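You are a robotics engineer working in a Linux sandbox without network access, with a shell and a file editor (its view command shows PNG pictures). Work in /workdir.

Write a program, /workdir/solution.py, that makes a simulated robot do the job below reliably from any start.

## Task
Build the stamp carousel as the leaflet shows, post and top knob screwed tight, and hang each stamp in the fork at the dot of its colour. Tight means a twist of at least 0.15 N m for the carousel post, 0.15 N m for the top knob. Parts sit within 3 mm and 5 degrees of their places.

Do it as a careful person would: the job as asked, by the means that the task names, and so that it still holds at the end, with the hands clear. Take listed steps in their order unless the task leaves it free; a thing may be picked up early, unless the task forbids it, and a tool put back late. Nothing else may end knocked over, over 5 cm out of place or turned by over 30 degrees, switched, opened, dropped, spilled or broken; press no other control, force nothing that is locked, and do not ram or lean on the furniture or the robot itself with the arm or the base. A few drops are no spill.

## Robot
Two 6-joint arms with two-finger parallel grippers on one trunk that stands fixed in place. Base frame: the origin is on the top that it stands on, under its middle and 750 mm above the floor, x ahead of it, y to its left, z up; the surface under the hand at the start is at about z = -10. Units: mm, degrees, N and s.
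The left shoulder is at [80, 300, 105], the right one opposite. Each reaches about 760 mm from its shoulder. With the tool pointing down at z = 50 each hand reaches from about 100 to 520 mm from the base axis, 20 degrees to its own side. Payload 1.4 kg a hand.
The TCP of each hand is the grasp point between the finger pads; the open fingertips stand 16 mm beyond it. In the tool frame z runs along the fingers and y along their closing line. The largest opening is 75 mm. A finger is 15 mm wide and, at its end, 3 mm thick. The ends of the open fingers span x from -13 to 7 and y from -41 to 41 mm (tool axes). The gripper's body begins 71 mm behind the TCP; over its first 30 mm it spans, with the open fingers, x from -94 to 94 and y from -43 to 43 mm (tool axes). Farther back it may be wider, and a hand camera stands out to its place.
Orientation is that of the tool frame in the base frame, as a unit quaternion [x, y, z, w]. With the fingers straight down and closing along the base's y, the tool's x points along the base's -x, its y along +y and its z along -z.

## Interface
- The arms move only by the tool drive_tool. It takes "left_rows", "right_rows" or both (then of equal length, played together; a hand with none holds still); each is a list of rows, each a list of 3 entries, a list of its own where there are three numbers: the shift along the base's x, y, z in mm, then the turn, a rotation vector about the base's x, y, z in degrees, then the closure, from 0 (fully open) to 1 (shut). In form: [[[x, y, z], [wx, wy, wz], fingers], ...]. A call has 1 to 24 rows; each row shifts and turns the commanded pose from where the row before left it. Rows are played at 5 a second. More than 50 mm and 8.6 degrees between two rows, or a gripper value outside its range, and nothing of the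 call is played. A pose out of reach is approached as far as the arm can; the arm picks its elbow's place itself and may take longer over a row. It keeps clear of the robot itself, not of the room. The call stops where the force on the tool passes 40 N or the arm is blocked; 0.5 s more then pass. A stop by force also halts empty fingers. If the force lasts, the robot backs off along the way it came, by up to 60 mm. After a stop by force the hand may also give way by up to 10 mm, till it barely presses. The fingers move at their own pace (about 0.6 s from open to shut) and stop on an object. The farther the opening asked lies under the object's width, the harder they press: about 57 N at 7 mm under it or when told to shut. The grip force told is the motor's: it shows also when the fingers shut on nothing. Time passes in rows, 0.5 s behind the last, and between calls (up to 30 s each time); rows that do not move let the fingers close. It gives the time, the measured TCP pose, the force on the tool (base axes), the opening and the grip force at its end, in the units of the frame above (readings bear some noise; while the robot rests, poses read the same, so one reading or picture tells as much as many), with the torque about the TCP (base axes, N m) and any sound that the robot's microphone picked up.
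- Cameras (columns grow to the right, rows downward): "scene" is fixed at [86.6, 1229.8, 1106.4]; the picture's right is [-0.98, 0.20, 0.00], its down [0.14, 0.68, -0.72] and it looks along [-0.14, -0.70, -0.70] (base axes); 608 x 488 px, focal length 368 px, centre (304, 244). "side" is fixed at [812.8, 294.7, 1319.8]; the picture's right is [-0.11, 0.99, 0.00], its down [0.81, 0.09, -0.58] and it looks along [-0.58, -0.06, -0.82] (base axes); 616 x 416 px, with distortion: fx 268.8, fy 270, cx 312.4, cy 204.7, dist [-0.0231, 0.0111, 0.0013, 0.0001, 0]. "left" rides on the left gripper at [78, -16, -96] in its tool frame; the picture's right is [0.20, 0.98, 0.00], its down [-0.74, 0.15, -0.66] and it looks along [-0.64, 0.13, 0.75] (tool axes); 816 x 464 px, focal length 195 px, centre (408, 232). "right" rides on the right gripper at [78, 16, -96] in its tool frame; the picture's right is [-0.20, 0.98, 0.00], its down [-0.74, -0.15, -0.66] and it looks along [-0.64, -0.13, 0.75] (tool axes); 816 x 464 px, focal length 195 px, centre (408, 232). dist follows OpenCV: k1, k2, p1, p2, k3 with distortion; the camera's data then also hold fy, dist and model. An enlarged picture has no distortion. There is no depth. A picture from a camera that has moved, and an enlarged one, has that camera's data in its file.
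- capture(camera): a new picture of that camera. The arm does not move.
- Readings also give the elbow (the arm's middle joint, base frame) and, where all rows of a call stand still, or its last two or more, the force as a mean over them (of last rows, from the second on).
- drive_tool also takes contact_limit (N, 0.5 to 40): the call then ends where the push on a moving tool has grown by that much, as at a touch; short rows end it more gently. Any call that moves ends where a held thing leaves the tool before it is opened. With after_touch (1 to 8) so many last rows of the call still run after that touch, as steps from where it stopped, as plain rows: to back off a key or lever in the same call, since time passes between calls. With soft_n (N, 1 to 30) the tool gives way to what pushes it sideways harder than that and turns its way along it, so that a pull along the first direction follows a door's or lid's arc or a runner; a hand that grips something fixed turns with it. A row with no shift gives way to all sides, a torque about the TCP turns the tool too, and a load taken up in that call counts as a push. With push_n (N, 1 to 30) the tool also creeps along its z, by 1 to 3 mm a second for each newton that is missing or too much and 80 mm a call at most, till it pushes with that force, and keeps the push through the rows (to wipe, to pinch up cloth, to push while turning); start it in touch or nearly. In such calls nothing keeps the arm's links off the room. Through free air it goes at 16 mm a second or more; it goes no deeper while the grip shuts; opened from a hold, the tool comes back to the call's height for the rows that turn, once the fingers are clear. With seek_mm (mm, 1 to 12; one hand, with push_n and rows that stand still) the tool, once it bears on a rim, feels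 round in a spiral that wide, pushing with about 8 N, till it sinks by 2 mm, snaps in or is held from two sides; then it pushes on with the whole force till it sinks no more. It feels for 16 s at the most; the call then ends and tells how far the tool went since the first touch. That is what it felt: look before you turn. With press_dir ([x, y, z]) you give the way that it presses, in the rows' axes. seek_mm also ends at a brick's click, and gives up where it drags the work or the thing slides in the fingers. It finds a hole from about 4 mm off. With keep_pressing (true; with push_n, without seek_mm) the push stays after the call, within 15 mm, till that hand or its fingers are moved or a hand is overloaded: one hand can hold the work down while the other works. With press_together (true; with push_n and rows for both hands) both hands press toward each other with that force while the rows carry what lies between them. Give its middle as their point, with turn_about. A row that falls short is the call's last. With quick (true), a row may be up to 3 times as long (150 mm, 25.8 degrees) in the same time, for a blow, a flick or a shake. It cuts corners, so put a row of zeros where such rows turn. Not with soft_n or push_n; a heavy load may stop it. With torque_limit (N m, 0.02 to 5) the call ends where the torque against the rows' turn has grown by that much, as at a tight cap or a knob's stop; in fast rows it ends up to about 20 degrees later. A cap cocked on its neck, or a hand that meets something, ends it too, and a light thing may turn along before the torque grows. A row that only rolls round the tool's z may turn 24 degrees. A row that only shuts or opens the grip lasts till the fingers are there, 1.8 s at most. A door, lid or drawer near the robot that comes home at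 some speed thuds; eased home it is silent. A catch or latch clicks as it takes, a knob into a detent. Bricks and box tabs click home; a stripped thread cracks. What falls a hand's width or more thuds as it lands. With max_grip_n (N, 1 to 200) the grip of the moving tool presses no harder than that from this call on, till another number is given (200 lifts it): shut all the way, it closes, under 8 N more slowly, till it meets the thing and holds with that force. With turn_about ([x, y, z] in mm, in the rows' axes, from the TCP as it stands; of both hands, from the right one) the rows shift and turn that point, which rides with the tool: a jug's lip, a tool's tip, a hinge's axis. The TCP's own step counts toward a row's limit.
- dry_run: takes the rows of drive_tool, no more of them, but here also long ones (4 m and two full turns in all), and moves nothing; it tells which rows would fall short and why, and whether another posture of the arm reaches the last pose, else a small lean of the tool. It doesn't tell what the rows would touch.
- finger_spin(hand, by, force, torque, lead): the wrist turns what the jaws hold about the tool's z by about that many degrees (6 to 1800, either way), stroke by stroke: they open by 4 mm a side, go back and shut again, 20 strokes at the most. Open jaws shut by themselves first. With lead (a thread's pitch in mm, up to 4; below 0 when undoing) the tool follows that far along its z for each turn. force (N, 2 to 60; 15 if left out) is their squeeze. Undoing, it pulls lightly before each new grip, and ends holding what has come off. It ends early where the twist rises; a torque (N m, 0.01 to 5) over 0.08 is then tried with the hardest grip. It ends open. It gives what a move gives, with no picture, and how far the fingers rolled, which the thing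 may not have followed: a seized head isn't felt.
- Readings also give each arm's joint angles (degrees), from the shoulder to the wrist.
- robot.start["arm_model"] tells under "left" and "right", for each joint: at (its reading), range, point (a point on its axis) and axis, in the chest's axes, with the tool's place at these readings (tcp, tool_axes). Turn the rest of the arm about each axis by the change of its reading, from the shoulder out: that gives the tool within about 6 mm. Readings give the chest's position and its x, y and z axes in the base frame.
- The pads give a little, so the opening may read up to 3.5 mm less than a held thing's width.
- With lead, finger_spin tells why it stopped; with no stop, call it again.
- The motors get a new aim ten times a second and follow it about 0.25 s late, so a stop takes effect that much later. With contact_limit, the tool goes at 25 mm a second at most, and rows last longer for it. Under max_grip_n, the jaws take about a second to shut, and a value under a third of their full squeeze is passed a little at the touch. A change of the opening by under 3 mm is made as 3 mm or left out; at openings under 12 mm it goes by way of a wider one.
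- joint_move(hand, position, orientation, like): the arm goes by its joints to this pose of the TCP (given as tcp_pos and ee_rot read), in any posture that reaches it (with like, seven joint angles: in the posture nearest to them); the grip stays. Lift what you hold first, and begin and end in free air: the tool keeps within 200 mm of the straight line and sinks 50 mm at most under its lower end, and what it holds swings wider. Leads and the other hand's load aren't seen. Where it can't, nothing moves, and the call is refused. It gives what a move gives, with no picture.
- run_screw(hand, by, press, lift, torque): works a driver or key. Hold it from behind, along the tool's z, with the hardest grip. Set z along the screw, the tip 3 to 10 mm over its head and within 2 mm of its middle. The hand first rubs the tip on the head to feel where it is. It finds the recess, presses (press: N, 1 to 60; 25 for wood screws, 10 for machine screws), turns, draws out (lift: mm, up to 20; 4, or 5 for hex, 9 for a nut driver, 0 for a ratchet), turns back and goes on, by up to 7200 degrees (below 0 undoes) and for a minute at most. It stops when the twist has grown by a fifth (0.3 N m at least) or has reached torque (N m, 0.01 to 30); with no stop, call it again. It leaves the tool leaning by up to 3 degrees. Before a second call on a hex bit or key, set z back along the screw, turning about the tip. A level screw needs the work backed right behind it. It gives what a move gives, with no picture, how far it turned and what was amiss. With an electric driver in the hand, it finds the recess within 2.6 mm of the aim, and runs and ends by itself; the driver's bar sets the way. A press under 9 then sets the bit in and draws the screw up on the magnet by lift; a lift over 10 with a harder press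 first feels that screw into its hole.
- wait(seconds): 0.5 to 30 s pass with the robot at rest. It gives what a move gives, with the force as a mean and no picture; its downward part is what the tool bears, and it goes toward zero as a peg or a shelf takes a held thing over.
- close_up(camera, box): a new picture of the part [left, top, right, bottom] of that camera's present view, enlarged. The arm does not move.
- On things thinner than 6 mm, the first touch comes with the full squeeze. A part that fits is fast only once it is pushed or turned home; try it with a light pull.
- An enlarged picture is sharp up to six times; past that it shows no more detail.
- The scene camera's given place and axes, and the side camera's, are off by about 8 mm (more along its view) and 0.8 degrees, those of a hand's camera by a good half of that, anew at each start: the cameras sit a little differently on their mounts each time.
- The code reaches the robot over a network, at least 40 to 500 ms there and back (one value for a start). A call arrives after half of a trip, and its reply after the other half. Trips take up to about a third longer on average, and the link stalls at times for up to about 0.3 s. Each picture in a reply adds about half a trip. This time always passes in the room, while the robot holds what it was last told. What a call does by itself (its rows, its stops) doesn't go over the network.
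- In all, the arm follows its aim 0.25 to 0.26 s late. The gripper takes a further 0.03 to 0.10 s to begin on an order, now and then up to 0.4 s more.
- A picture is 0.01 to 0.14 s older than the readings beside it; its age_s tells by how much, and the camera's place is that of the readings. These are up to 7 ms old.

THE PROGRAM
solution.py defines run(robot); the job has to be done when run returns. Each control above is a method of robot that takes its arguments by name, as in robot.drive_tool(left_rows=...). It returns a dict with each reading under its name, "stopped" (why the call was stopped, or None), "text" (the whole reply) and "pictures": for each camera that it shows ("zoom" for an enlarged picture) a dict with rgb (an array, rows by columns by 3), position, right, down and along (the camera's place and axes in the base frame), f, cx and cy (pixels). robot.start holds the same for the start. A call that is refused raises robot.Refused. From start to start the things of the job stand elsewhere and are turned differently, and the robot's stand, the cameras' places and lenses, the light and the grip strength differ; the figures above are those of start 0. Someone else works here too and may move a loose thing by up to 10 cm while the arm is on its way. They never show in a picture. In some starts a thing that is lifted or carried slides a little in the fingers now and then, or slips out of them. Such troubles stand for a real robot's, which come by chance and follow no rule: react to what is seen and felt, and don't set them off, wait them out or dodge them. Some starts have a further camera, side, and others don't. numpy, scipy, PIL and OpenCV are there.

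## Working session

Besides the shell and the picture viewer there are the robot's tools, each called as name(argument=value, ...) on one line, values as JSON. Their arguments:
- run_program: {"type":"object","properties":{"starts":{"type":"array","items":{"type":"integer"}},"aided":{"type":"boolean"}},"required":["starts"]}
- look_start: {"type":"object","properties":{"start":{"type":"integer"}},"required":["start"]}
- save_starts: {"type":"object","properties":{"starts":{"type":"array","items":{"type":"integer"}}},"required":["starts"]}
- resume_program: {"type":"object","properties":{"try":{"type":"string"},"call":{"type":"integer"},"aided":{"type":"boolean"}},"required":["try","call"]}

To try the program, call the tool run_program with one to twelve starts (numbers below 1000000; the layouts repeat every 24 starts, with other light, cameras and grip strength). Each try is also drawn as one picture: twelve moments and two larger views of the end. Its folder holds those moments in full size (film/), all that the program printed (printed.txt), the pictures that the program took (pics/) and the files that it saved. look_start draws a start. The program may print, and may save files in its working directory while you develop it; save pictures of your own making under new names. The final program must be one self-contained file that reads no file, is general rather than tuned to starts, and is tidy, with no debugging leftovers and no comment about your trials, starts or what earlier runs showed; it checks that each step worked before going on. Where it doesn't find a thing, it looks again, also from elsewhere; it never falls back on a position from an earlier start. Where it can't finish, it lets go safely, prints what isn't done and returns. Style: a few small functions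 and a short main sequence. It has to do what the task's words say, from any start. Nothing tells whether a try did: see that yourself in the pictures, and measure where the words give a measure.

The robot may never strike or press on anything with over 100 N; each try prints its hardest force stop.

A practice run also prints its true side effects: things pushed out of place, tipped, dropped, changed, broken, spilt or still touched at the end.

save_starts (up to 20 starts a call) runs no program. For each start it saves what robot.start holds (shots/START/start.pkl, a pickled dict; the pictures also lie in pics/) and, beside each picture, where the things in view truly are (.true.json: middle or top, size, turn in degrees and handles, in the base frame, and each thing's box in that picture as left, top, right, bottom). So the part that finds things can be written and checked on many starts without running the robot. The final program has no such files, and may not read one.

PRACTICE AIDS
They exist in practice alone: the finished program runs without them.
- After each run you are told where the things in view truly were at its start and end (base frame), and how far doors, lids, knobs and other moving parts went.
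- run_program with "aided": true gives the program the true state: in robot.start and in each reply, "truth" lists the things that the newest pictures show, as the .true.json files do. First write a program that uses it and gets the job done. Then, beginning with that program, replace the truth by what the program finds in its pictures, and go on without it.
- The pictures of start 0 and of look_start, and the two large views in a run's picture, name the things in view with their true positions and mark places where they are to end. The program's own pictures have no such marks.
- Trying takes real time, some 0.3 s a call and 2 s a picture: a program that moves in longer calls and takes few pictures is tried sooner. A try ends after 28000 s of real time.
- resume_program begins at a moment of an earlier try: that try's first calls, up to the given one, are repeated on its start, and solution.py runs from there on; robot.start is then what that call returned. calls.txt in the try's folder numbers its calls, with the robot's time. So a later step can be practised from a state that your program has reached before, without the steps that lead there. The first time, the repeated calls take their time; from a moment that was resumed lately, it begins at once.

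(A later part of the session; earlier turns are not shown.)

```bash
cd /workdir && cat src/60_skills.py src/70_build.py
```

```text
# ---------------------------------------------------------------- handling

CARRYING_GRIP = 40
SHUT = 1
END_ON = abs(TILTS + 40) < 20  # grasps in which the camera looks along the part's axis and cannot judge its lean


def close_view(arm, part):
    return View(arm, part.middle, max(2 * part.radius, part.height) + 28)


def spins(part, angles):
    return turned(EZ, [0] if type(part) is Part else angles)


def refit(cell, arm, part):
    """Looks closely at a resting part and corrects its pose."""
    view, others, ghost = close_view(arm, part), cell.bodies(part), copy.copy(part)
    stages = [([part.T], 8), (part.T @ spins(part, np.arange(-18, 19, 6)), 16)]
    if track(ghost, view, stages, (5, 5, 2, 3, 3, 8), others) < .38:
        raise Trouble(f"the {part.name} is not where it was")
    if isinstance(part, Stamp) and label_vote(view, ghost, ghost.T) < -.2:
        raise Trouble(f"the {part.name} faces the other way")
    part.T = ghost.T
    if lean(part.T) < min(4, 150 / part.radius):
        part.T = aligned(part.T)
        fit(part, [view], (3, 3, 1, .3, .3, 4), others, 1)


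def refit_stack(cell, arm):
    """Corrects the pose of what is built so far. The wheel may have spun, or tipped toward its stamps."""
    stand, wheel = Group(cell.stack(Part)), cell.wheel
    if wheel.mounted:
        group, view = Group(cell.stack(Wheel, Stamp)), View(arm, wheel.middle, 200)
        tilt, others = 3 if isinstance(cell.handled, Stamp) else .25, cell.loose() + cell.stack(Part)
        stages = [([wheel.T], 3), (np.vstack(tipped(aligned(wheel.T), tilt)[:, None] @ spins(wheel, [-3, 0, 3])), 4),
                  (wheel.T @ spins(wheel, np.arange(-15, 16, 3)), 10)]
    else:
        group, view = stand, View(arm, cell.stack(Part)[:2][-1].middle, 140)
        tilt, others, stages = .25, cell.loose(), [([stand.T], 8), ([stand.T], 16)]
    before = group.T
    if track(group, view, stages, (4, 4, 2, tilt, tilt, 3 if wheel.mounted else .01), others) < .35:
        group.T = before
        raise Trouble("the carousel is not where it was")
    if wheel.mounted:
        stand.T = pose(wheel.T[:3, 3] - before[:3, 3]) @ stand.T


def measure_load(cell, arm):
    """Looks at how the held part sits in the fingers, where it may have slid, swung or spun.

    A stamp's spin shows only in its block, and is left alone while the wheel hides that."""
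    part, view = arm.load, close_view(arm, arm.load)
    corners = apply(part.T, grid((-18, 18), (-8, 8), [17]))
    spin = .3 if isinstance(part, Stamp) and cell.wheel.hides(corners, view.eye).mean() > .5 else 6
    swings = view.tool @ turned(EY, np.arange(-16, 17, 4), 10 * EZ) @ pose(-10 * EZ) @ part.in_hand
    spun = spins(part, spin * np.linspace(-2, 2, 7))
    stages = [(poses, 8) for poses in ([part.T], part.T @ spun, np.vstack(swings[:, None] @ spun))]
    pads = view.tool @ turned(EX, 90)
    share = track(part, view, stages, (2, 2, .5, spin / 3, spin, 5), cell.stack(Wheel, Stamp), pads, (-1, 0, 1))
    if share < .3 or not arm.pinches(part):
        raise Trouble(f"the {part.name} has slipped")
    part.in_hand = inv(view.tool) @ part.T


def reach_for(cell, arm, part, hold):
    """Brings the open fingers round a part."""
    cell.handled, arm.opening = part, part.width + 16
    travel(cell, arm, arm.solve(part.T @ backed(hold, part)))
    if part.mounted:
        refit_stack(cell, arm)
    else:
        refit(cell, arm, part)
    arm.settle(part.T @ backed(hold, part), 2.5)
    arm.line(part.T @ hold @ pose(-3 * EZ))
    arm.settle(part.T @ hold, 2.2)


def pinch(arm, part, force):
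    arm.grip(0, force)
    if not arm.pinches(part):
        raise Trouble(f"missed the {part.name}")


def clasp(cell, arm, part, hold):
    reach_for(cell, arm, part, hold)
    offset = apply(inv(part.T @ hold), arm.tool[:3, 3])
    pinch(arm, part, CARRYING_GRIP)
    arm.load, part.in_hand, part.mounted = part, inv(hold @ pose(offset * (1, 0, 1))), False


def pick(cell, arm, part, hold):
    clasp(cell, arm, part, hold)
    arm.line(lifting(arm.tool)[-1])
    measure_load(cell, arm)


def hover(arm, T, tolerance=2):
    """Brings the held part to a nearby pose."""
    arm.settle(T @ inv(arm.load.in_hand), tolerance)


def touch_down(arm, goal):
    """Eases the tool down toward a pose till it bears on something. Gives the height that is left."""
    before, left = np.inf, arm.tool[2, 3] - goal[2, 3]
    while -4 < left < before - 3:
        arm.rock(lifted(goal, left - 7))
        before, left = left, arm.tool[2, 3] - goal[2, 3]
    return left


def lower(arm, T, margin=2.7):
    """Lowers the held part, hopping round in a spiral while it is caught. Tells whether it rests at the pose."""
    goal = T @ inv(arm.load.in_hand)
    left = touch_down(arm, goal)
    for hop in range(1, 14):
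        if left < margin:
            break
        aside = pose(hop ** .5 * heading(137.5 * hop)) @ goal
        arm.rock(lifted(aside, left + 2))
        left = touch_down(arm, aside)
    return -1.5 * margin < left < margin


def release(arm, part):
    arm.load = None
    arm.grip(part.width + 12)
    arm.haven = part.T @ backed(inv(part.T) @ arm.tool, part)
    arm.line(arm.haven)


def put_down(cell, arm, T):
    part = arm.load
    travel(cell, arm, arm.solve(lifting(T)[-1] @ inv(part.in_hand)))
    with suppress(Trouble):
        measure_load(cell, arm)
    hover(arm, lifted(T, 7), 3)
    lower(arm, T)
    part.T = T
    release(arm, part)
    refit(cell, arm, part)


def aside_options(cell, part, leaving):
    """Poses on free spots, standing or lying, with the costs of taking a part there and on to the grasps of leaving."""
    taking, lying = grasp_costs(cell, part, lifting(part.T)), lean(part.T) > 60
    attitudes = [part.T, turned(EX, 106)] if lean(part.T) > 130 else [part.T]
    spots = free_spots(cell, part, max(part.radius, lying * part.height / 2))
    for rank, spot in enumerate(islice(spots, 12 if taking.min() < np.inf else 0)):
        upright = grasp_costs(cell, part, lifting(spot))
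        onward = pairings(upright, upright if leaving is None else leaving).min((1, 2, 3), keepdims=True).clip(max=99)
        onward = onward[-np.arange(len(TURNS))] if isinstance(part, Stamp) and leaving is not None else onward.min()
        yield pairings(taking, upright) + onward + rank / 2, spot
        for attitude in attitudes if lying and rank < 4 else []:
            for T in laid(part, attitude, spot @ turned(EZ, TURNS[::3])):
                there = grasp_costs(cell, part, lifting(T))
                rest = min((pairings(there, upright) + onward).min(), 110 + lean(T)) + rank / 2
                yield pairings(taking, there)[:1 if isinstance(part, Stamp) else None] + rest, T


def drag_options(cell, shape, lump):
    """Short ways from the ends and the middle of a shape toward the open, with the costs of moving it along them."""
    ground = apply(shape.T, shape.outline)[:, 2].min()
    spine = apply(shape.T, np.outer(np.linspace(.05, 1, 7), shape.height * EZ)) * (1, 1, 0) + ground * EZ
    for start, step in product(spine[1::2], 25 * heading(TURNS[::2])):
        places = start + np.outer(range(4), step + EZ)
        kerbs = [board.beside(places) for board in cell.boards if ground < BOARD / 2]
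        room = np.min([open_room(cell, places, lump), -cell.desk.beside(places) - 60, *kerbs], 0)
        if room.min() >= min(room[0], shape.height / 2):
            swept = open_room(cell, np.linspace(spine, spine + 3 * step, 7), lump)
            snags = np.mean(swept.min(0) < np.minimum(swept[0] - 1, shape.radius))
            stretch = min(abs(norm(places[-1] - arm.mount[:3, 3]) - 350) for arm in cell.arms if arm.ready)
            way = pose(places - step if lump.radius == SHUT else places)
            yield grasp_costs(cell, lump, way, shape)[None] + 300 * snags + stretch / 8 - min(room[-1], 90), way


def drag_out(cell, part):
    """Moves a part that cannot be grasped as it rests: drags it by any hold, or else pushes it with shut fingers."""
    shape = copy.copy(part)
    part.lose()
    for radius in (14, 22, 31, SHUT):
        lump = Part(part.name, [(radius, 0), (radius, 20)], pinch=9)
        with suppress(NoWay):
            way, arm, tilt, turn = cheapest(cell, *drag_options(cell, shape, lump))
            hold, arm.opening = grasp(lump, tilt, turn), lump.width + 12
            travel(cell, arm, arm.solve(way[0] @ backed(hold, lump)))
            with suppress(Trouble):
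                expected = shape.middle
                refit(cell, arm, shape)
                way = pose(shape.middle - expected) @ way
            arm.settle(way[0] @ hold, 2.5)
            arm.grip(0, 15)
            arm.line(way[-1] @ hold)
            lump.T, part.lost_at = way[-1], way[-1, :3, 3]
            return release(arm, lump)


def set_aside(cell, part, leaving=None):
    """Stands a part on a free spot, fit for the grasps of leaving; or at least lays it there more handily."""
    try:
        T, arm, tilt, turn = cheapest(cell, *aside_options(cell, part, leaving))
    except NoWay:
        if part is not cell.wheel:
            drag_out(cell, part)
        raise
    pick(cell, arm, part, grasp(part, tilt, turn))
    put_down(cell, arm, T)


def clear_round(cell, point, radius, *staying):
    for part in cell.loose():
        if part not in staying and norm((part.middle - point)[:2]) < radius + part.radius:
            set_aside(cell, part)


def sight_stack(cell, arm, tool):
    """Looks at the stack from the very pose that the hand will have when its load hides it."""
    travel(cell, arm, arm.solve(tool))
    arm.settle(tool, 4)
    refit_stack(cell, arm)


def fetch(cell, part, way):
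    """Carries a part to the far end of its way, changing grasp or arm if it must. Gives the arm and the spin."""
    for relays in range(4):
        leaving = grasp_costs(cell, part, way)
        if np.isinf(leaving.min()):
            break
        if part.name not in ("post", "wheel"):
            leaving[:, END_ON] += 25
        costs = pairings(grasp_costs(cell, part, lifting(part.T)), leaving)[:1 if isinstance(part, Stamp) else None]
        if costs.min() < 24 + 20 * relays:
            spin, arm, tilt, turn = cheapest(cell, (costs, np.eye(4)))
            if part is cell.wheel:
                sight_stack(cell, arm, way[-1] @ spin @ grasp(part, tilt, turn))
            pick(cell, arm, part, grasp(part, tilt, turn))
            travel(cell, arm, arm.solve(way[-1] @ spin @ inv(part.in_hand)))
            return arm, spin
        set_aside(cell, part, leaving)
    raise Trouble(f"no way to bring the {part.name} to its place")


# ---------------------------------------------------------------- assembly

SEATS = {"post": 16, "collar": 68, "wheel": 79, "spacer": 98, "knob": 108}
THREADS = {"post": 4, "knob": 5}
TIGHT, AT_STOP = .15, .36
TIGHTENING_TURN = 36
FORK, FORK_APPROACH = 67.8, 112


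def feel_tip(arm, T):
    """Rests the held part on a tip, to either side of its bore. Gives how far over the pose it then stands."""
    heights = []
    for aside in T @ inv(arm.load.in_hand) @ pose([5.5 * EY, -5.5 * EY]):
        arm.rock(lifted(aside, 9))
        heights.append(touch_down(arm, aside))
        arm.rock(lifted(aside, heights[-1] + 5))
    return max(heights)


def slip_over(arm, T, overlap):
    """Lowers the held part over a tip; by touch where it sinks too little to tell by eye."""
    if overlap < 5:
        T = lifted(T, feel_tip(arm, T) - overlap)
        hover(arm, lifted(T, overlap + 3))
    return lower(arm, T, min(5.5, overlap / 2))


def stack_on(cell, part):
    """Puts a part over the stud or the post."""
    foot, seat = cell.foot, SEATS[part.name] + THREADS.get(part.name, 0)
    tip = max(apply(below.T, below.height * EZ)[2] for below in cell.stack(Part)) - foot.T[2, 3]
    if not cell.wheel.mounted:
        clear_round(cell, foot.middle, cell.wheel.radius + 10, part, cell.parts["collar"], cell.wheel)
    arm, spin = fetch(cell, part, foot.T @ lifted(np.eye(4), [seat, tip + 22]))
    for above in (18, 6, 6, 6):
        measure_load(cell, arm)
        hover(arm, foot.T @ lifted(spin, tip + above))
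        if part is not cell.wheel:
            refit_stack(cell, arm)
        if above < 10 and slip_over(arm, foot.T @ lifted(spin, seat), tip - seat - 1):
            break
    else:
        raise Trouble(f"the {part.name} does not go down")
    part.T, part.mounted = foot.T @ lifted(spin, seat), True
    release(arm, part)
    return arm


def arc(part, hold, start, end):
    """The tool's poses while it turns a part clockwise from one angle to another."""
    angles = np.linspace(start, end, 25)[1:]
    return part.T @ lifted(turned(EZ, -angles), -angles / 150) @ hold


def tighten(arm, part, hold, start, rubbing):
    """Turns on in small steps, pressing down so that the foot stays put. Gives the twists and the angle reached."""
    twists = []
    pinch(arm, part, 200)
    for end in start + np.arange(4, TIGHTENING_TURN + 1, 4):
        arm.through(arc(part, hold, end - 4, end), press=10)
        twists.append(arm.twist - rubbing)
        if not .07 < max(twists) < AT_STOP:
            break
    arm.follow(arm.q[None], .25)
    return twists, end


def screw(cell, part):
    """Spins a part down with a light grip, which slips at the seat, then tightens it with a firm one."""
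    proud = np.clip(part.T[2, 3] - seat(cell, part)[2, 3], 0, THREADS[part.name])
    costs = grasp_costs(cell, part, [lifted(part.T, -proud), part.T])
    room = clockwise_room(costs < max(14, costs.min() + 8)).clip(max=195)
    costs = np.where(room >= 75, costs / 4 - room / 15, np.inf)
    sweep, (_, arm, tilt, turn) = room.flat[costs.argmin()], cheapest(cell, (costs[None], part.T))
    hold, rubbing, tight_steps = grasp(part, tilt, turn), [], 0
    reach_for(cell, arm, part, hold)
    for _ in range(0, 360 * (THREADS[part.name] + 4), sweep - TIGHTENING_TURN):
        end = sweep - TIGHTENING_TURN * (proud - sweep / 360 < .5)
        pinch(arm, part, max(8, 200 / part.width))
        arm.through(arc(part, hold, 0, end), 1)
        rubbing.append(arm.twist)
        if end < sweep:
            twists, end = tighten(arm, part, hold, end, np.clip(np.median(rubbing), .1, .15))
            tight_steps += sum(twist > TIGHT for twist in twists)
            if tight_steps >= 8 or max(twists) >= AT_STOP:
                print(f"The {part.name} is tightened with {max(twists):.2f} N m.")
                part.T = seat(cell, part)
                release(arm, part)
                return arm
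        arm.grip(part.width + 14)
        sunk = min(proud, end / 360)
        part.T, proud = lifted(part.T, -sunk), proud - sunk
        arm.through(arc(part, hold, end, 0), 2, quick=True)
        arm.rock(part.T @ hold)
    raise Trouble(f"the {part.name} does not tighten")


def fork(cell, stamp, out=FORK, above=0):
    """A stamp's pose at the fork of its colour, label outward."""
    facing = cell.wheel.T @ turned(EZ, 45 * list(COLOURS).index(stamp.colour))
    return facing @ turned(EZ, 90, (out, 0, Wheel.PLATE - Stamp.CHIN + above))


def steer(cell, arm, out, above, tolerance):
    """Brings the held stamp, by eye, to a place before its fork or in it, where the wheel hides most of it."""
    stamp, chin = arm.load, pose(Stamp.CHIN * EZ)
    for _ in range(3):
        hover(arm, fork(cell, stamp, out, above))
        refit_stack(cell, arm)
        if out > cell.wheel.radius:
            measure_load(cell, arm)
        miss = twist_between(stamp.T @ chin, fork(cell, stamp, out, above) @ chin)
        if norm(miss * (1, 1, .4, .2, .2, .6)) < tolerance:
            break


def hang(cell, stamp):
    """Slides a stamp into its fork; one that hangs there badly is first drawn out."""
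    way = [fork(cell, stamp), fork(cell, stamp, FORK_APPROACH, 10)]
    clear_round(cell, way[1][:3, 3], stamp.radius + 8, stamp)
    if stamp.mounted:
        _, arm, tilt, turn = cheapest(cell, (grasp_costs(cell, stamp, way)[None], stamp.T))
        clasp(cell, arm, stamp, grasp(stamp, tilt, turn))
        arm.haven = way[1] @ inv(stamp.in_hand)
        hover(arm, lifted(stamp.T, 8), 3)
    else:
        arm, _ = fetch(cell, stamp, way)
    steer(cell, arm, 102, 10, 2.5)
    steer(cell, arm, FORK + 2, 8, 4)
    steer(cell, arm, FORK, .5, 1.5)
    stamp.T, stamp.mounted = fork(cell, stamp), True
    release(arm, stamp)
    return arm


def seat(cell, part):
    return fork(cell, part) if isinstance(part, Stamp) else cell.foot.T @ pose(SEATS[part.name] * EZ)


def check_seat(cell, arm, part):
    """Looks whether a part is at its place on the carousel. Tells whether it sits well there."""
    place, shown = seat(cell, part), copy.copy(getattr(part, "head", part))
    others = [body for body in cell.stack(Part, Stamp) if body is not part]
    poses = [place, fork(cell, part, FORK + 12)] if isinstance(part, Stamp) else [place]
    view = View(arm, apply(place, shown.core.mean(0)), np.ptp(shown.core) + 40)
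    share = track(shown, view, [(poses, 6)], (3, 3, .3, .3, .3, .1), others)
    good = norm((shown.T - place)[:3, 3]) < 2.2
    if share + search(shown, [view], [shown.T], 0, 1, others) < 1.05:
        part.lose()
    else:
        part.T, part.mounted = place if good else shown.T, True
    return part.mounted and good


def install(cell, part):
    """Puts a part in its place, screws it tight if it has a thread, and checks how it sits."""
    arm = None
    if isinstance(part, Stamp):
        arm = None if part.done else hang(cell, part)
    elif not part.mounted:
        arm = stack_on(cell, part)
    if part.name in THREADS:
        arm = screw(cell, part)
    if arm:
        refit_stack(cell, arm)
        if part is not cell.wheel and not check_seat(cell, arm, part):
            raise Trouble(f"the {part.name} does not sit right")
    part.done = True
```

```bash
cd /workdir && cat src/80_main.py dev/drop.py dev/off.py dev/res.py dev/full.py
```

```text
# ---------------------------------------------------------------- recovery

def leave_load(cell, arm):
    """Puts the held part down on a free spot, standing or lying as it is held, and as level as the arm allows."""
    part, lying = arm.load, lean(arm.load.T) > 45
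    spots = islice(free_spots(cell, part, max(part.radius, lying * part.height / 2)), 20)
    swings = turned(arm.tool[:3, 1], [0, -10, 10, -20, 20]) @ (part.T if lying else aligned(part.T))
    for T, spot in product(swings, spots):
        poses = laid(part, T, spot @ turned(EZ, TURNS))
        q = arm.solve(np.array(lifting(poses)) @ inv(part.in_hand))
        room = np.minimum(arm.slack(q), clearance(cell, arm, q, part.width + 12, cell.bodies(part))).min(0)
        if room.max() > 3:
            return put_down(cell, arm, poses[np.where(room > 3, norm(q[0] - arm.q), np.inf).argmin()])
    raise Trouble(f"no place to leave the {part.name}")


def free_hand(cell, arm):
    """Draws a hand back into the open, and puts down what it still holds."""
    if arm.load:
        arm.grip(0, CARRYING_GRIP)
        arm.load = arm.load if arm.pinches(arm.load) else None
    if not arm.load and not arm.opening:
        arm.grip(max(arm.gap, cell.handled.width) + 12)
    start = arm.tool
    way_out = 15 * EZ if arm.haven is None else (arm.haven - start)[:3, 3]
    if norm(way_out) > 4:
        arm.haven = None
        with suppress(Trouble):
            arm.line(lifted(start, max(0, way_out[2])))
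            arm.line(pose(way_out) @ start)
    arm.commands.clear()
    if arm.load:
        leave_load(cell, arm)


def respot(cell, group, spot, levels):
    """Finds the wheel or the foot again near where it was. Gives the arm that looks at it."""
    before = group.T
    places = before[:3, 3] * (1, 1, 0) + grid(*2 * [np.arange(-140, 141, 4)], levels)
    for arm in islice(viewpoints(cell, before[:3, 3]), 4):
        if spot(group, View(arm), places) > .45:
            return next(viewpoints(cell, group.T[:3, 3]), arm)
        group.T = before
    raise Trouble(f"cannot find the {group.first.name}")


def refit_fallen(cell, arm, wheel):
    """Measures the wheel where it may lie aslant on other things."""
    stages = [(np.vstack(tipped(wheel.T, angle)[:, None] @ spins(wheel, np.arange(-12, 13, 4))), 21)
              for angle in (5, 11, 17, 23)]
    if track(wheel, close_view(arm, wheel), stages, 6 * [15], cell.stack(Part), heights=np.arange(-20, 21, 5)) < .55:
        raise Trouble("cannot make out how the wheel lies")


def relocate(cell):
    """Finds the wheel and the carousel again."""
    wheel, stand = cell.wheel, Group(cell.stack(Part))
    levels = [SEATS["wheel"]] if wheel.done else [SEATS["wheel"], BOARD, BOARD + 22]
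    arm = respot(cell, Group([wheel] + cell.stack(Stamp)), spot_wheel, levels)
    wheel.mounted = wheel.T[2, 3] > SEATS["collar"]
    if wheel.mounted:
        stand.T = pose(wheel.T[:3, 3] * (1, 1, 0))
    else:
        refit_fallen(cell, arm, wheel)
        arm = respot(cell, stand, spot_foot, [0])
    refit_stack(cell, arm)


def inspect(cell, parts):
    """Looks from several sides whether parts are at their places on the carousel."""
    for arm in islice(viewpoints(cell, cell.stack(Part)[-1].middle), 3):
        refit_stack(cell, arm)
        for part in list(parts):
            good = check_seat(cell, arm, part)
            part.done = good and isinstance(part, Stamp)
            if good:
                parts.remove(part)
        if not parts:
            break


def recover(cell, part):
    """Frees the hands, and finds out anew where the carousel and the parts in doubt are."""
    try:
        for arm in cell.arms:
            free_hand(cell, arm)
    finally:
        for doubtful in {part, cell.handled} - {None, cell.wheel, *(arm.load for arm in cell.arms)}:
            if not doubtful.mounted:
                doubtful.lose()
    relocate(cell)
    inspect(cell, {part, *cell.stack(Stamp)} - {cell.wheel})
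    search_desk(cell)
    if part.T is None:
        raise Trouble(f"cannot find the {part.name}")


# ---------------------------------------------------------------- the job

HANGING_ORDER = ["yellow", "green", "blue", "red", "black", "orange", "white", "purple"]
TRIES = 10


def undone(cell):
    names = [*SEATS, *(colour + " stamp" for colour in HANGING_ORDER)]
    return [cell.parts[name] for name in names if not cell.parts[name].done]


def attempt(robot, cell, part):
    """Tries once to install a part. After the last one, it checks that all stamps still hang."""
    try:
        if cell.upset or part.T is None:
            recover(cell, part)
        cell.upset = False
        install(cell, part)
        if not undone(cell):
            inspect(cell, cell.stack(Stamp))
    except (Trouble, robot.Refused) as trouble:
        print(f"Setback with the {part.name}: {trouble}")
        cell.upset, part.done = True, False
        for arm in cell.arms:
            arm.shunned.append(arm.q)


def build(robot, cell):
    """Installs the parts in their order; a stamp that cannot be hung is passed over."""
    tries = Counter()
    while pending := [part for part in undone(cell) if tries[part] < TRIES or part.name in SEATS]:
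        if tries[pending[0]] == TRIES:
            break
        tries[pending[0]] += 1
        attempt(robot, cell, pending[0])


def stand_clear(robot, cell):
    for arm in 2 * cell.arms:
        with suppress(Trouble, robot.Refused):
            free_hand(cell, arm)
            if abs(arm.q - arm.berth).max() > 8:
                travel(cell, arm, arm.berth)


def run(robot):
    cell = Cell(robot)
    try:
        survey(cell)
        build(robot, cell)
    except (Trouble, robot.Refused) as trouble:
        print(f"Cannot begin: {trouble}")
    stand_clear(robot, cell)
    left = ", ".join(part.name for part in undone(cell))
    print(f"Not done: {left}" if left else "The carousel is built and all stamps hang.")
_D = dict(seen=set(), at=None, rng=None)
_row, _dr2 = Arm.row, Arm.drive
def _row2(s, aim):
    if _D['at'] is not None:
        _D['at'] -= 1
        if _D['at'] < 0: s.opening = s.load.width + 8
    return _row(s, aim)
def _drive2(s, aims, **k):
    if _D['rng'] is None: _D['rng'] = np.random.default_rng(int(abs(s.motors).sum() * 1000))
    if s.load and 'travel' in _by(4) and s.load.name not in _D['seen'] and len(aims) > 8:
        _D['seen'].add(s.load.name)
        if _D['rng'].random() < (.4 if isinstance(s.load, Stamp) else .6 if s.load.name == 'post' else .9):
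            r = _D['at'] = int(_D['rng'].integers(0, 3)); log('DROP', s.load.name, r, s.load.middle.round())
            try: _dr2(s, aims[:r + 5], **k)
            finally: _D['at'] = None
            s.grip(0, 40); s.commands.clear()
            raise Trouble('practice drop')
    return _dr2(s, aims, **k)
Arm.row, Arm.drive = _row2, _drive2
_print = print
def print(*a, **k):
    if k or 'practice drop' not in str(a): _print(*a, **k)
import sys,glob,pickle,os,json,time
sys.path.insert(0,'/workdir');sys.path.insert(0,'/workdir/dev')
for f in sorted(glob.glob('/workdir/src/*.py')): exec(compile(open(f).read(),f,'exec'))
from mont import mont
def wrap(angle): return (angle + 180) % 360 - 180
np.set_printoptions(precision=2,suppress=True,linewidth=220)
def oldlog(n): return pickle.load(open(sorted(glob.glob(f'/workdir/runs/{n}*'))[-1]+'/log.pkl','rb'))
class Fake:
    def __init__(s,l):
        n=l['cam'];s.l=l;s.start={n+'_tcp_pos':l['p'],n+'_ee_rot':Rotation.from_matrix(l['R']).as_quat(),n+'_finger_gap':l['gap']}
    def capture(s,camera): return {'pictures':{camera:s.l}}
def oldview(l): return View(Arm(Fake(l),l['cam'],{}))
def draw(v,bodies=(),others=(),mask=True,im=None,col=(0,255,0)):
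    im=(255*(v.image[:,:,::-1]/255)**.75).astype(np.uint8).copy() if im is None else im
    if mask: im[cv2.morphologyEx(v.free,cv2.MORPH_GRADIENT,np.ones((2,2),np.uint8))>0]=(255,0,255)
    for b in bodies:
        for u in v.project(v.edges(b,[*bodies,*others])[0]): cv2.circle(im,tuple((u*16).astype(int)),14,col,-1,cv2.LINE_AA,4)
    return im
def records(run):
    d=sorted(glob.glob(f'/workdir/runs/{run}'))[-1];R=[]
    with open(d+'/rec.pkl','rb') as f:
        while 1:
            try:R.append(pickle.load(f))
            except EOFError:break
    files=[f for f in sorted(glob.glob(d+'/pics/*.png'),key=lambda f:int(os.path.basename(f).split('_')[0]))]
    shots=[p for n,name,kw,r in R[1:] for p in r['pictures'].values()]
    for p,f in zip(shots,files[len(files)-len(shots):]):p['file']=f
    for k,p in R[0][3]['pictures'].items():p['file']=d+f'/pics/000_{k}.png'
    return R
def withrgb(r): return dict(r,pictures={k:dict(p,rgb=cv2.imread(p['file'])[:,:,::-1].copy()) for k,p in r['pictures'].items()})
def tp(r,n):return pose(r[n+'_tcp_pos'],Rotation.from_quat(r[n+'_ee_rot']).as_rotvec(degrees=True))
def cp(p):return pose(p['position'],Rotation.from_matrix(np.array([p['right'],p['down'],p['along']]).T).as_rotvec(degrees=True))
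def truths(R):
    T={}
    for n,name,kw,r in R:
        for t in r.get('truth') or []:
            if 'centre' in t and t['centre'][2]>-50:T.setdefault(t['name'],t)
    return T
class Stills:
    """serves the recorded pictures of one standstill"""
    def __init__(s,R): s.start=withrgb(R[0][3])
    def capture(s,camera): return withrgb(s.now[0][1])
    def close_up(s,camera,box): return withrgb(min([x for x in s.now if 'box' in x[0]],key=lambda x:abs(np.array(x[0]['box'])-box).sum())[1]) if len(s.now)>1 else {'pictures':{'zoom':s.capture(camera)['pictures'][camera]}}
def refine_shape(make,p0,sigma,items,reaches=(2,1.5,1,.7,.5,.5,.4)):
    """items: [views, T, spread, others]"""
    p=np.array(p0,float);sigma=np.array(sigma,float)
    for mm in reaches:
        H=np.diag(1/sigma**2);g=H@(p0-p);sh=[]
        for it in items:
            views,T,spread,others=it;b=make(p);b.T=T;sh.append(fit([b],views,spread,others,reach=max(mm,.5))[0]);T=it[1]=b.T;rows=[]
            for v in views:
                step=max(6/v.scale(T[:3,3]),norm(b.bounds[1]-b.bounds[0])/150)*1.0137;eye=apply(inv(T),v.eye)
                P,A=joined(b.edges(eye,step));ok=v.shows(apply(T,P),[b,*others]);Pw=apply(T,P)[ok];Aw=A[ok]@T[:3,:3].T
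                px=np.clip(mm*v.scale(T[:3,3]),2,30);off,clear,J=v.match(Pw,Aw,T[:3,3],px);uv,nn=v.trace(Pw,Aw);K=[]
                for i in range(len(p)):
                    P2=joined(make(p+1e-4*np.eye(len(p))[i]).edges(eye,step))[0]
                    K.append(((v.project(apply(T,P2)[ok])-uv)*nn).sum(1)*1e4 if len(P2)==len(P) else 0*off)
                w=np.sqrt(clear/(px/4)**2/(1+(off/(px/4))**2)/6);rows.append(w[:,None]*np.c_[J,np.array(K).T,off])
            M=np.vstack(rows);M=M.T@M;M[:6,:6]+=np.diag(1/np.square(spread,dtype=float));S=M[6:,6:]-M[6:,:6]@np.linalg.solve(M[:6,:6],M[:6,6:])
            H+=S[:-1,:-1];g+=S[:-1,-1]
        p+=np.linalg.solve(H,g)*1.3
    print('shape',p,'+-',np.sqrt(np.diag(inv(H))),'share',np.mean(sh).round(2),len(sh));return p
def loadall(f):
    R=[]
    with open(f,'rb') as g:
        while 1:
            try:R.append(pickle.load(g))
            except EOFError:return R
class FixedArm:
    def __init__(s,pic,T,tool,gap):s.robot=s;s.name='x';s.balance=1;s.pic=pic;s.motors=s.play=None;s.gap=gap;s.camera=inv(tool)@T;s.t=tool
    def capture(s,camera):return {'pictures':{'x':s.pic}}
    def tool_at(s,*a):return s.t
_RC={}
def view_of(run,n,T,tool,gap):
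    if run not in _RC:_RC[run]={x[0]:x[3] for x in records(run)}
    return View(FixedArm(list(withrgb(_RC[run][n])['pictures'].values())[0],T,tool,gap))
def fits_of(runs,name,minshare=0):
    for run in runs:
        for k,bodies,views,share,others in loadall(sorted(glob.glob(f'/workdir/runs/{run}'))[-1]+'/fits.pkl'):
            for n,T in bodies:
                if n.endswith(name) and share>=minshare:
                    P=make_parts();O=[]
                    for m,U in others+bodies:
                        if m in P and m!=n:P[m].T=U;O.append(P[m])
                    yield run,k,[view_of(run,*v) for v in views[-2:]],T,O
def crop(v,b,im,m=1.25):
    u=v.project(apply(b.T,grid(*b.bounds.T)));c=(u.min(0)+u.max(0))/2;h=int(np.ptp(u,axis=0).max()/2*m)
    return cv2.getRectSubPix(im,(2*h,2*h),tuple(map(float,c)))
def replay_survey(run):
    """calibrated whole views of a recorded survey (cached)"""
    cache=f'/workdir/runs/{run}/survey.pkl';R=records(run);rob=Stills(R);cell=Cell(rob);P=cell.parts
    if not os.path.exists(cache):
        stands=[];out=[]
        for n,name,kw,r in R[1:]:
            if name=='capture':stands.append([])
            if r['pictures'] and stands:stands[-1].append((kw,r,n))
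        for arm in cell.arms:
            n=arm.name;M=inv(tp(R[0][3],n))@cp(R[0][3]['pictures'][n]);fing=None;S=[];VV=[]
            for st in [s for s in stands if s[0][0]['camera']==n][:9]:
                st=[x for x in st if x[2]<st[0][2]+4]+[(R[st[0][2]-1][2],R[st[0][2]-1][3],0)]*(R[st[0][2]-1][1]=='close_up')
                rob.now=st;m=joints(inv(arm.nominal_mount)@cp(list(st[-1][1]['pictures'].values())[0])@inv(M));arm.play=np.clip(m-arm.motors,-1,1);arm.motors=m
                if fing is None:fing=sight_fingers(arm);calibrate(arm,fing,[],[])
                v=View(arm);VV.append(v);v.n=st[0][2]
                S+=filter(None,[sight_landmark(arm,v,b,sp) for b,sp in((P['wheel'],spot_wheel),(P['foot'],spot_foot))])
                v.state=(joints(inv(arm.nominal_mount)@cp(st[0][1]['pictures'][n])@inv(M)),arm.play)
                calibrate(arm,fing,S,[b for b in(P['wheel'],P['foot']) if b.T is not None and n=='left'])
            for v in VV:v.locate();out.append((v.n,v.T,v.tool,v.gap))
            print(run,n,[(s.body.name[0],twist_between(s.body.T,arm.tool_at(*s.state)@arm.camera@s.seen)[2].round(1)) for s in S])
        pickle.dump((out,P['wheel'].T,P['foot'].T),open(cache,'wb'))
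    out,P['wheel'].T,P['foot'].T=pickle.load(open(cache,'rb'));T=truths(R);f,w=T['carousel foot'],T['stamp wheel']
    a=wrap(bearing(P['wheel'].T[:3,3]-P['foot'].T[:3,3])-bearing(np.subtract(w['centre'],f['centre'])))
    G=turned(EZ,a,P['foot'].T[:3,3])@pose(-np.array([*f['centre'][:2],f['foot_top_z'][0]]))
    for t in T.values():t['at']=apply(G,t['centre']);t['turn']=t['yaw']+a
    views=[view_of(run,*v) for v in out]
    for v,o in zip(views,out):v.arm.name=list(_RC[run][o[0]]['pictures'])[0]
    for arm in cell.arms:
        V=[v for v in views if v.arm.name==arm.name]
        if V:arm.balance=130/np.ma.median(colours_at(V,apply(P['wheel'].T,circle(4*EZ,56,9)[0])),(0,1)).filled(130)
        for v in V:v.image*=arm.balance
    _RC.clear();return cell,views,T
def zooms(run,name):
    D=pickle.load(open(f'/workdir/runs/{run}/out.pkl','rb'));V=[]
    for n,arm,v in D['views']:
        if n==name:V.append(view_of(run,*v));V[-1].image*=D['balance'][arm];V[-1].arm.name=arm
    t=D['truth'].get(name)
    if t:
        t['at']=apply(D['G'],t['centre']);t['T']=D['G']@turned(EZ,t['yaw'],(*t['centre'][:2],t['foot_top_z'][0]))
    return V,t
def revive(s, robot=None, made=None):
    made = {} if made is None else made
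    if isinstance(s, tuple) and len(s) == 4 and isinstance(s[0], str) and s[0] == 'obj':
        if s[2] not in made:
            o = made[s[2]] = object.__new__(globals()[s[1]]); vars(o).update(revive(s[3], robot, made))
            if s[1] == 'Arm': o.robot = robot
            if getattr(o,'name','') in make_parts():
                keep={k:vars(o)[k] for k in('T','in_hand','mounted') if k in vars(o)};o.__dict__=dict(vars(make_parts()[o.name]),**keep)
        return made[s[2]]
    if isinstance(s, list): return [revive(x, robot, made) for x in s]
    if isinstance(s, dict): return {k: revive(v, robot, made) for k, v in s.items()}
    return s
def states(run): return loadall(f'/workdir/runs/{run}/states.pkl')
def notes(run): return {x[0]:x for x in loadall(f'/workdir/runs/{run}/fits.pkl')}
def note_view(run,x):
    v=view_of(run,*x[2][-1]);v.image*=x[7][-1];v.n=x[2][-1][0];return v
"""res.py RUN:step:part ... -> builds solution.py that resumes at those states; prints the calls"""
import sys,pickle,base64,zlib,os
sys.path.insert(0,'/workdir/dev')
from off import states,records
S={}
for a in sys.argv[1:]:
    run,step,part,*stop=a.split(':');s=[s for s in states(run) if s[1][0]==step.rstrip("+") and s[1][1].startswith(part)][step.count("+")]
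    clock=[r['clock'] for n,_,_,r in records(run) if n<=s[0] and 'clock' in r][-1];S[clock]=(s,stop);print(run,s[0],clock)
open('/tmp/res_main.py','w').write(f'''
import base64 as _b, zlib as _z
@harness
def run(robot):
    S = _pk.loads(_z.decompress(_b.b64decode({base64.b64encode(zlib.compress(pickle.dumps(S)))!r})))
    s, stop = S[min(S, key=lambda c: abs(c - robot.start['clock']))]
    cell = revive(s[2], robot); _S['G'] = s[3]
    robot.start['pictures'] = dict(robot.start.get('pictures') or {{}}, **{{a.name: robot.capture(camera=a.name)['pictures'][a.name] for a in cell.arms}})
    if stop:
        u = undone; globals()['undone'] = lambda cell: u(cell) if not u(cell) or not u(cell)[0].name.startswith(stop[0]) else 1 / 0
    try: build(robot, cell)
    except ZeroDivisionError: return
    stand_clear(robot, cell); print('left', [p.name for p in undone(cell)])
''')
os.system('cd /workdir; ./mk.sh src/*.py dev/rec.py dev/aid.py '+os.environ.get('X','')+' /tmp/res_main.py')
run = harness(run)
```

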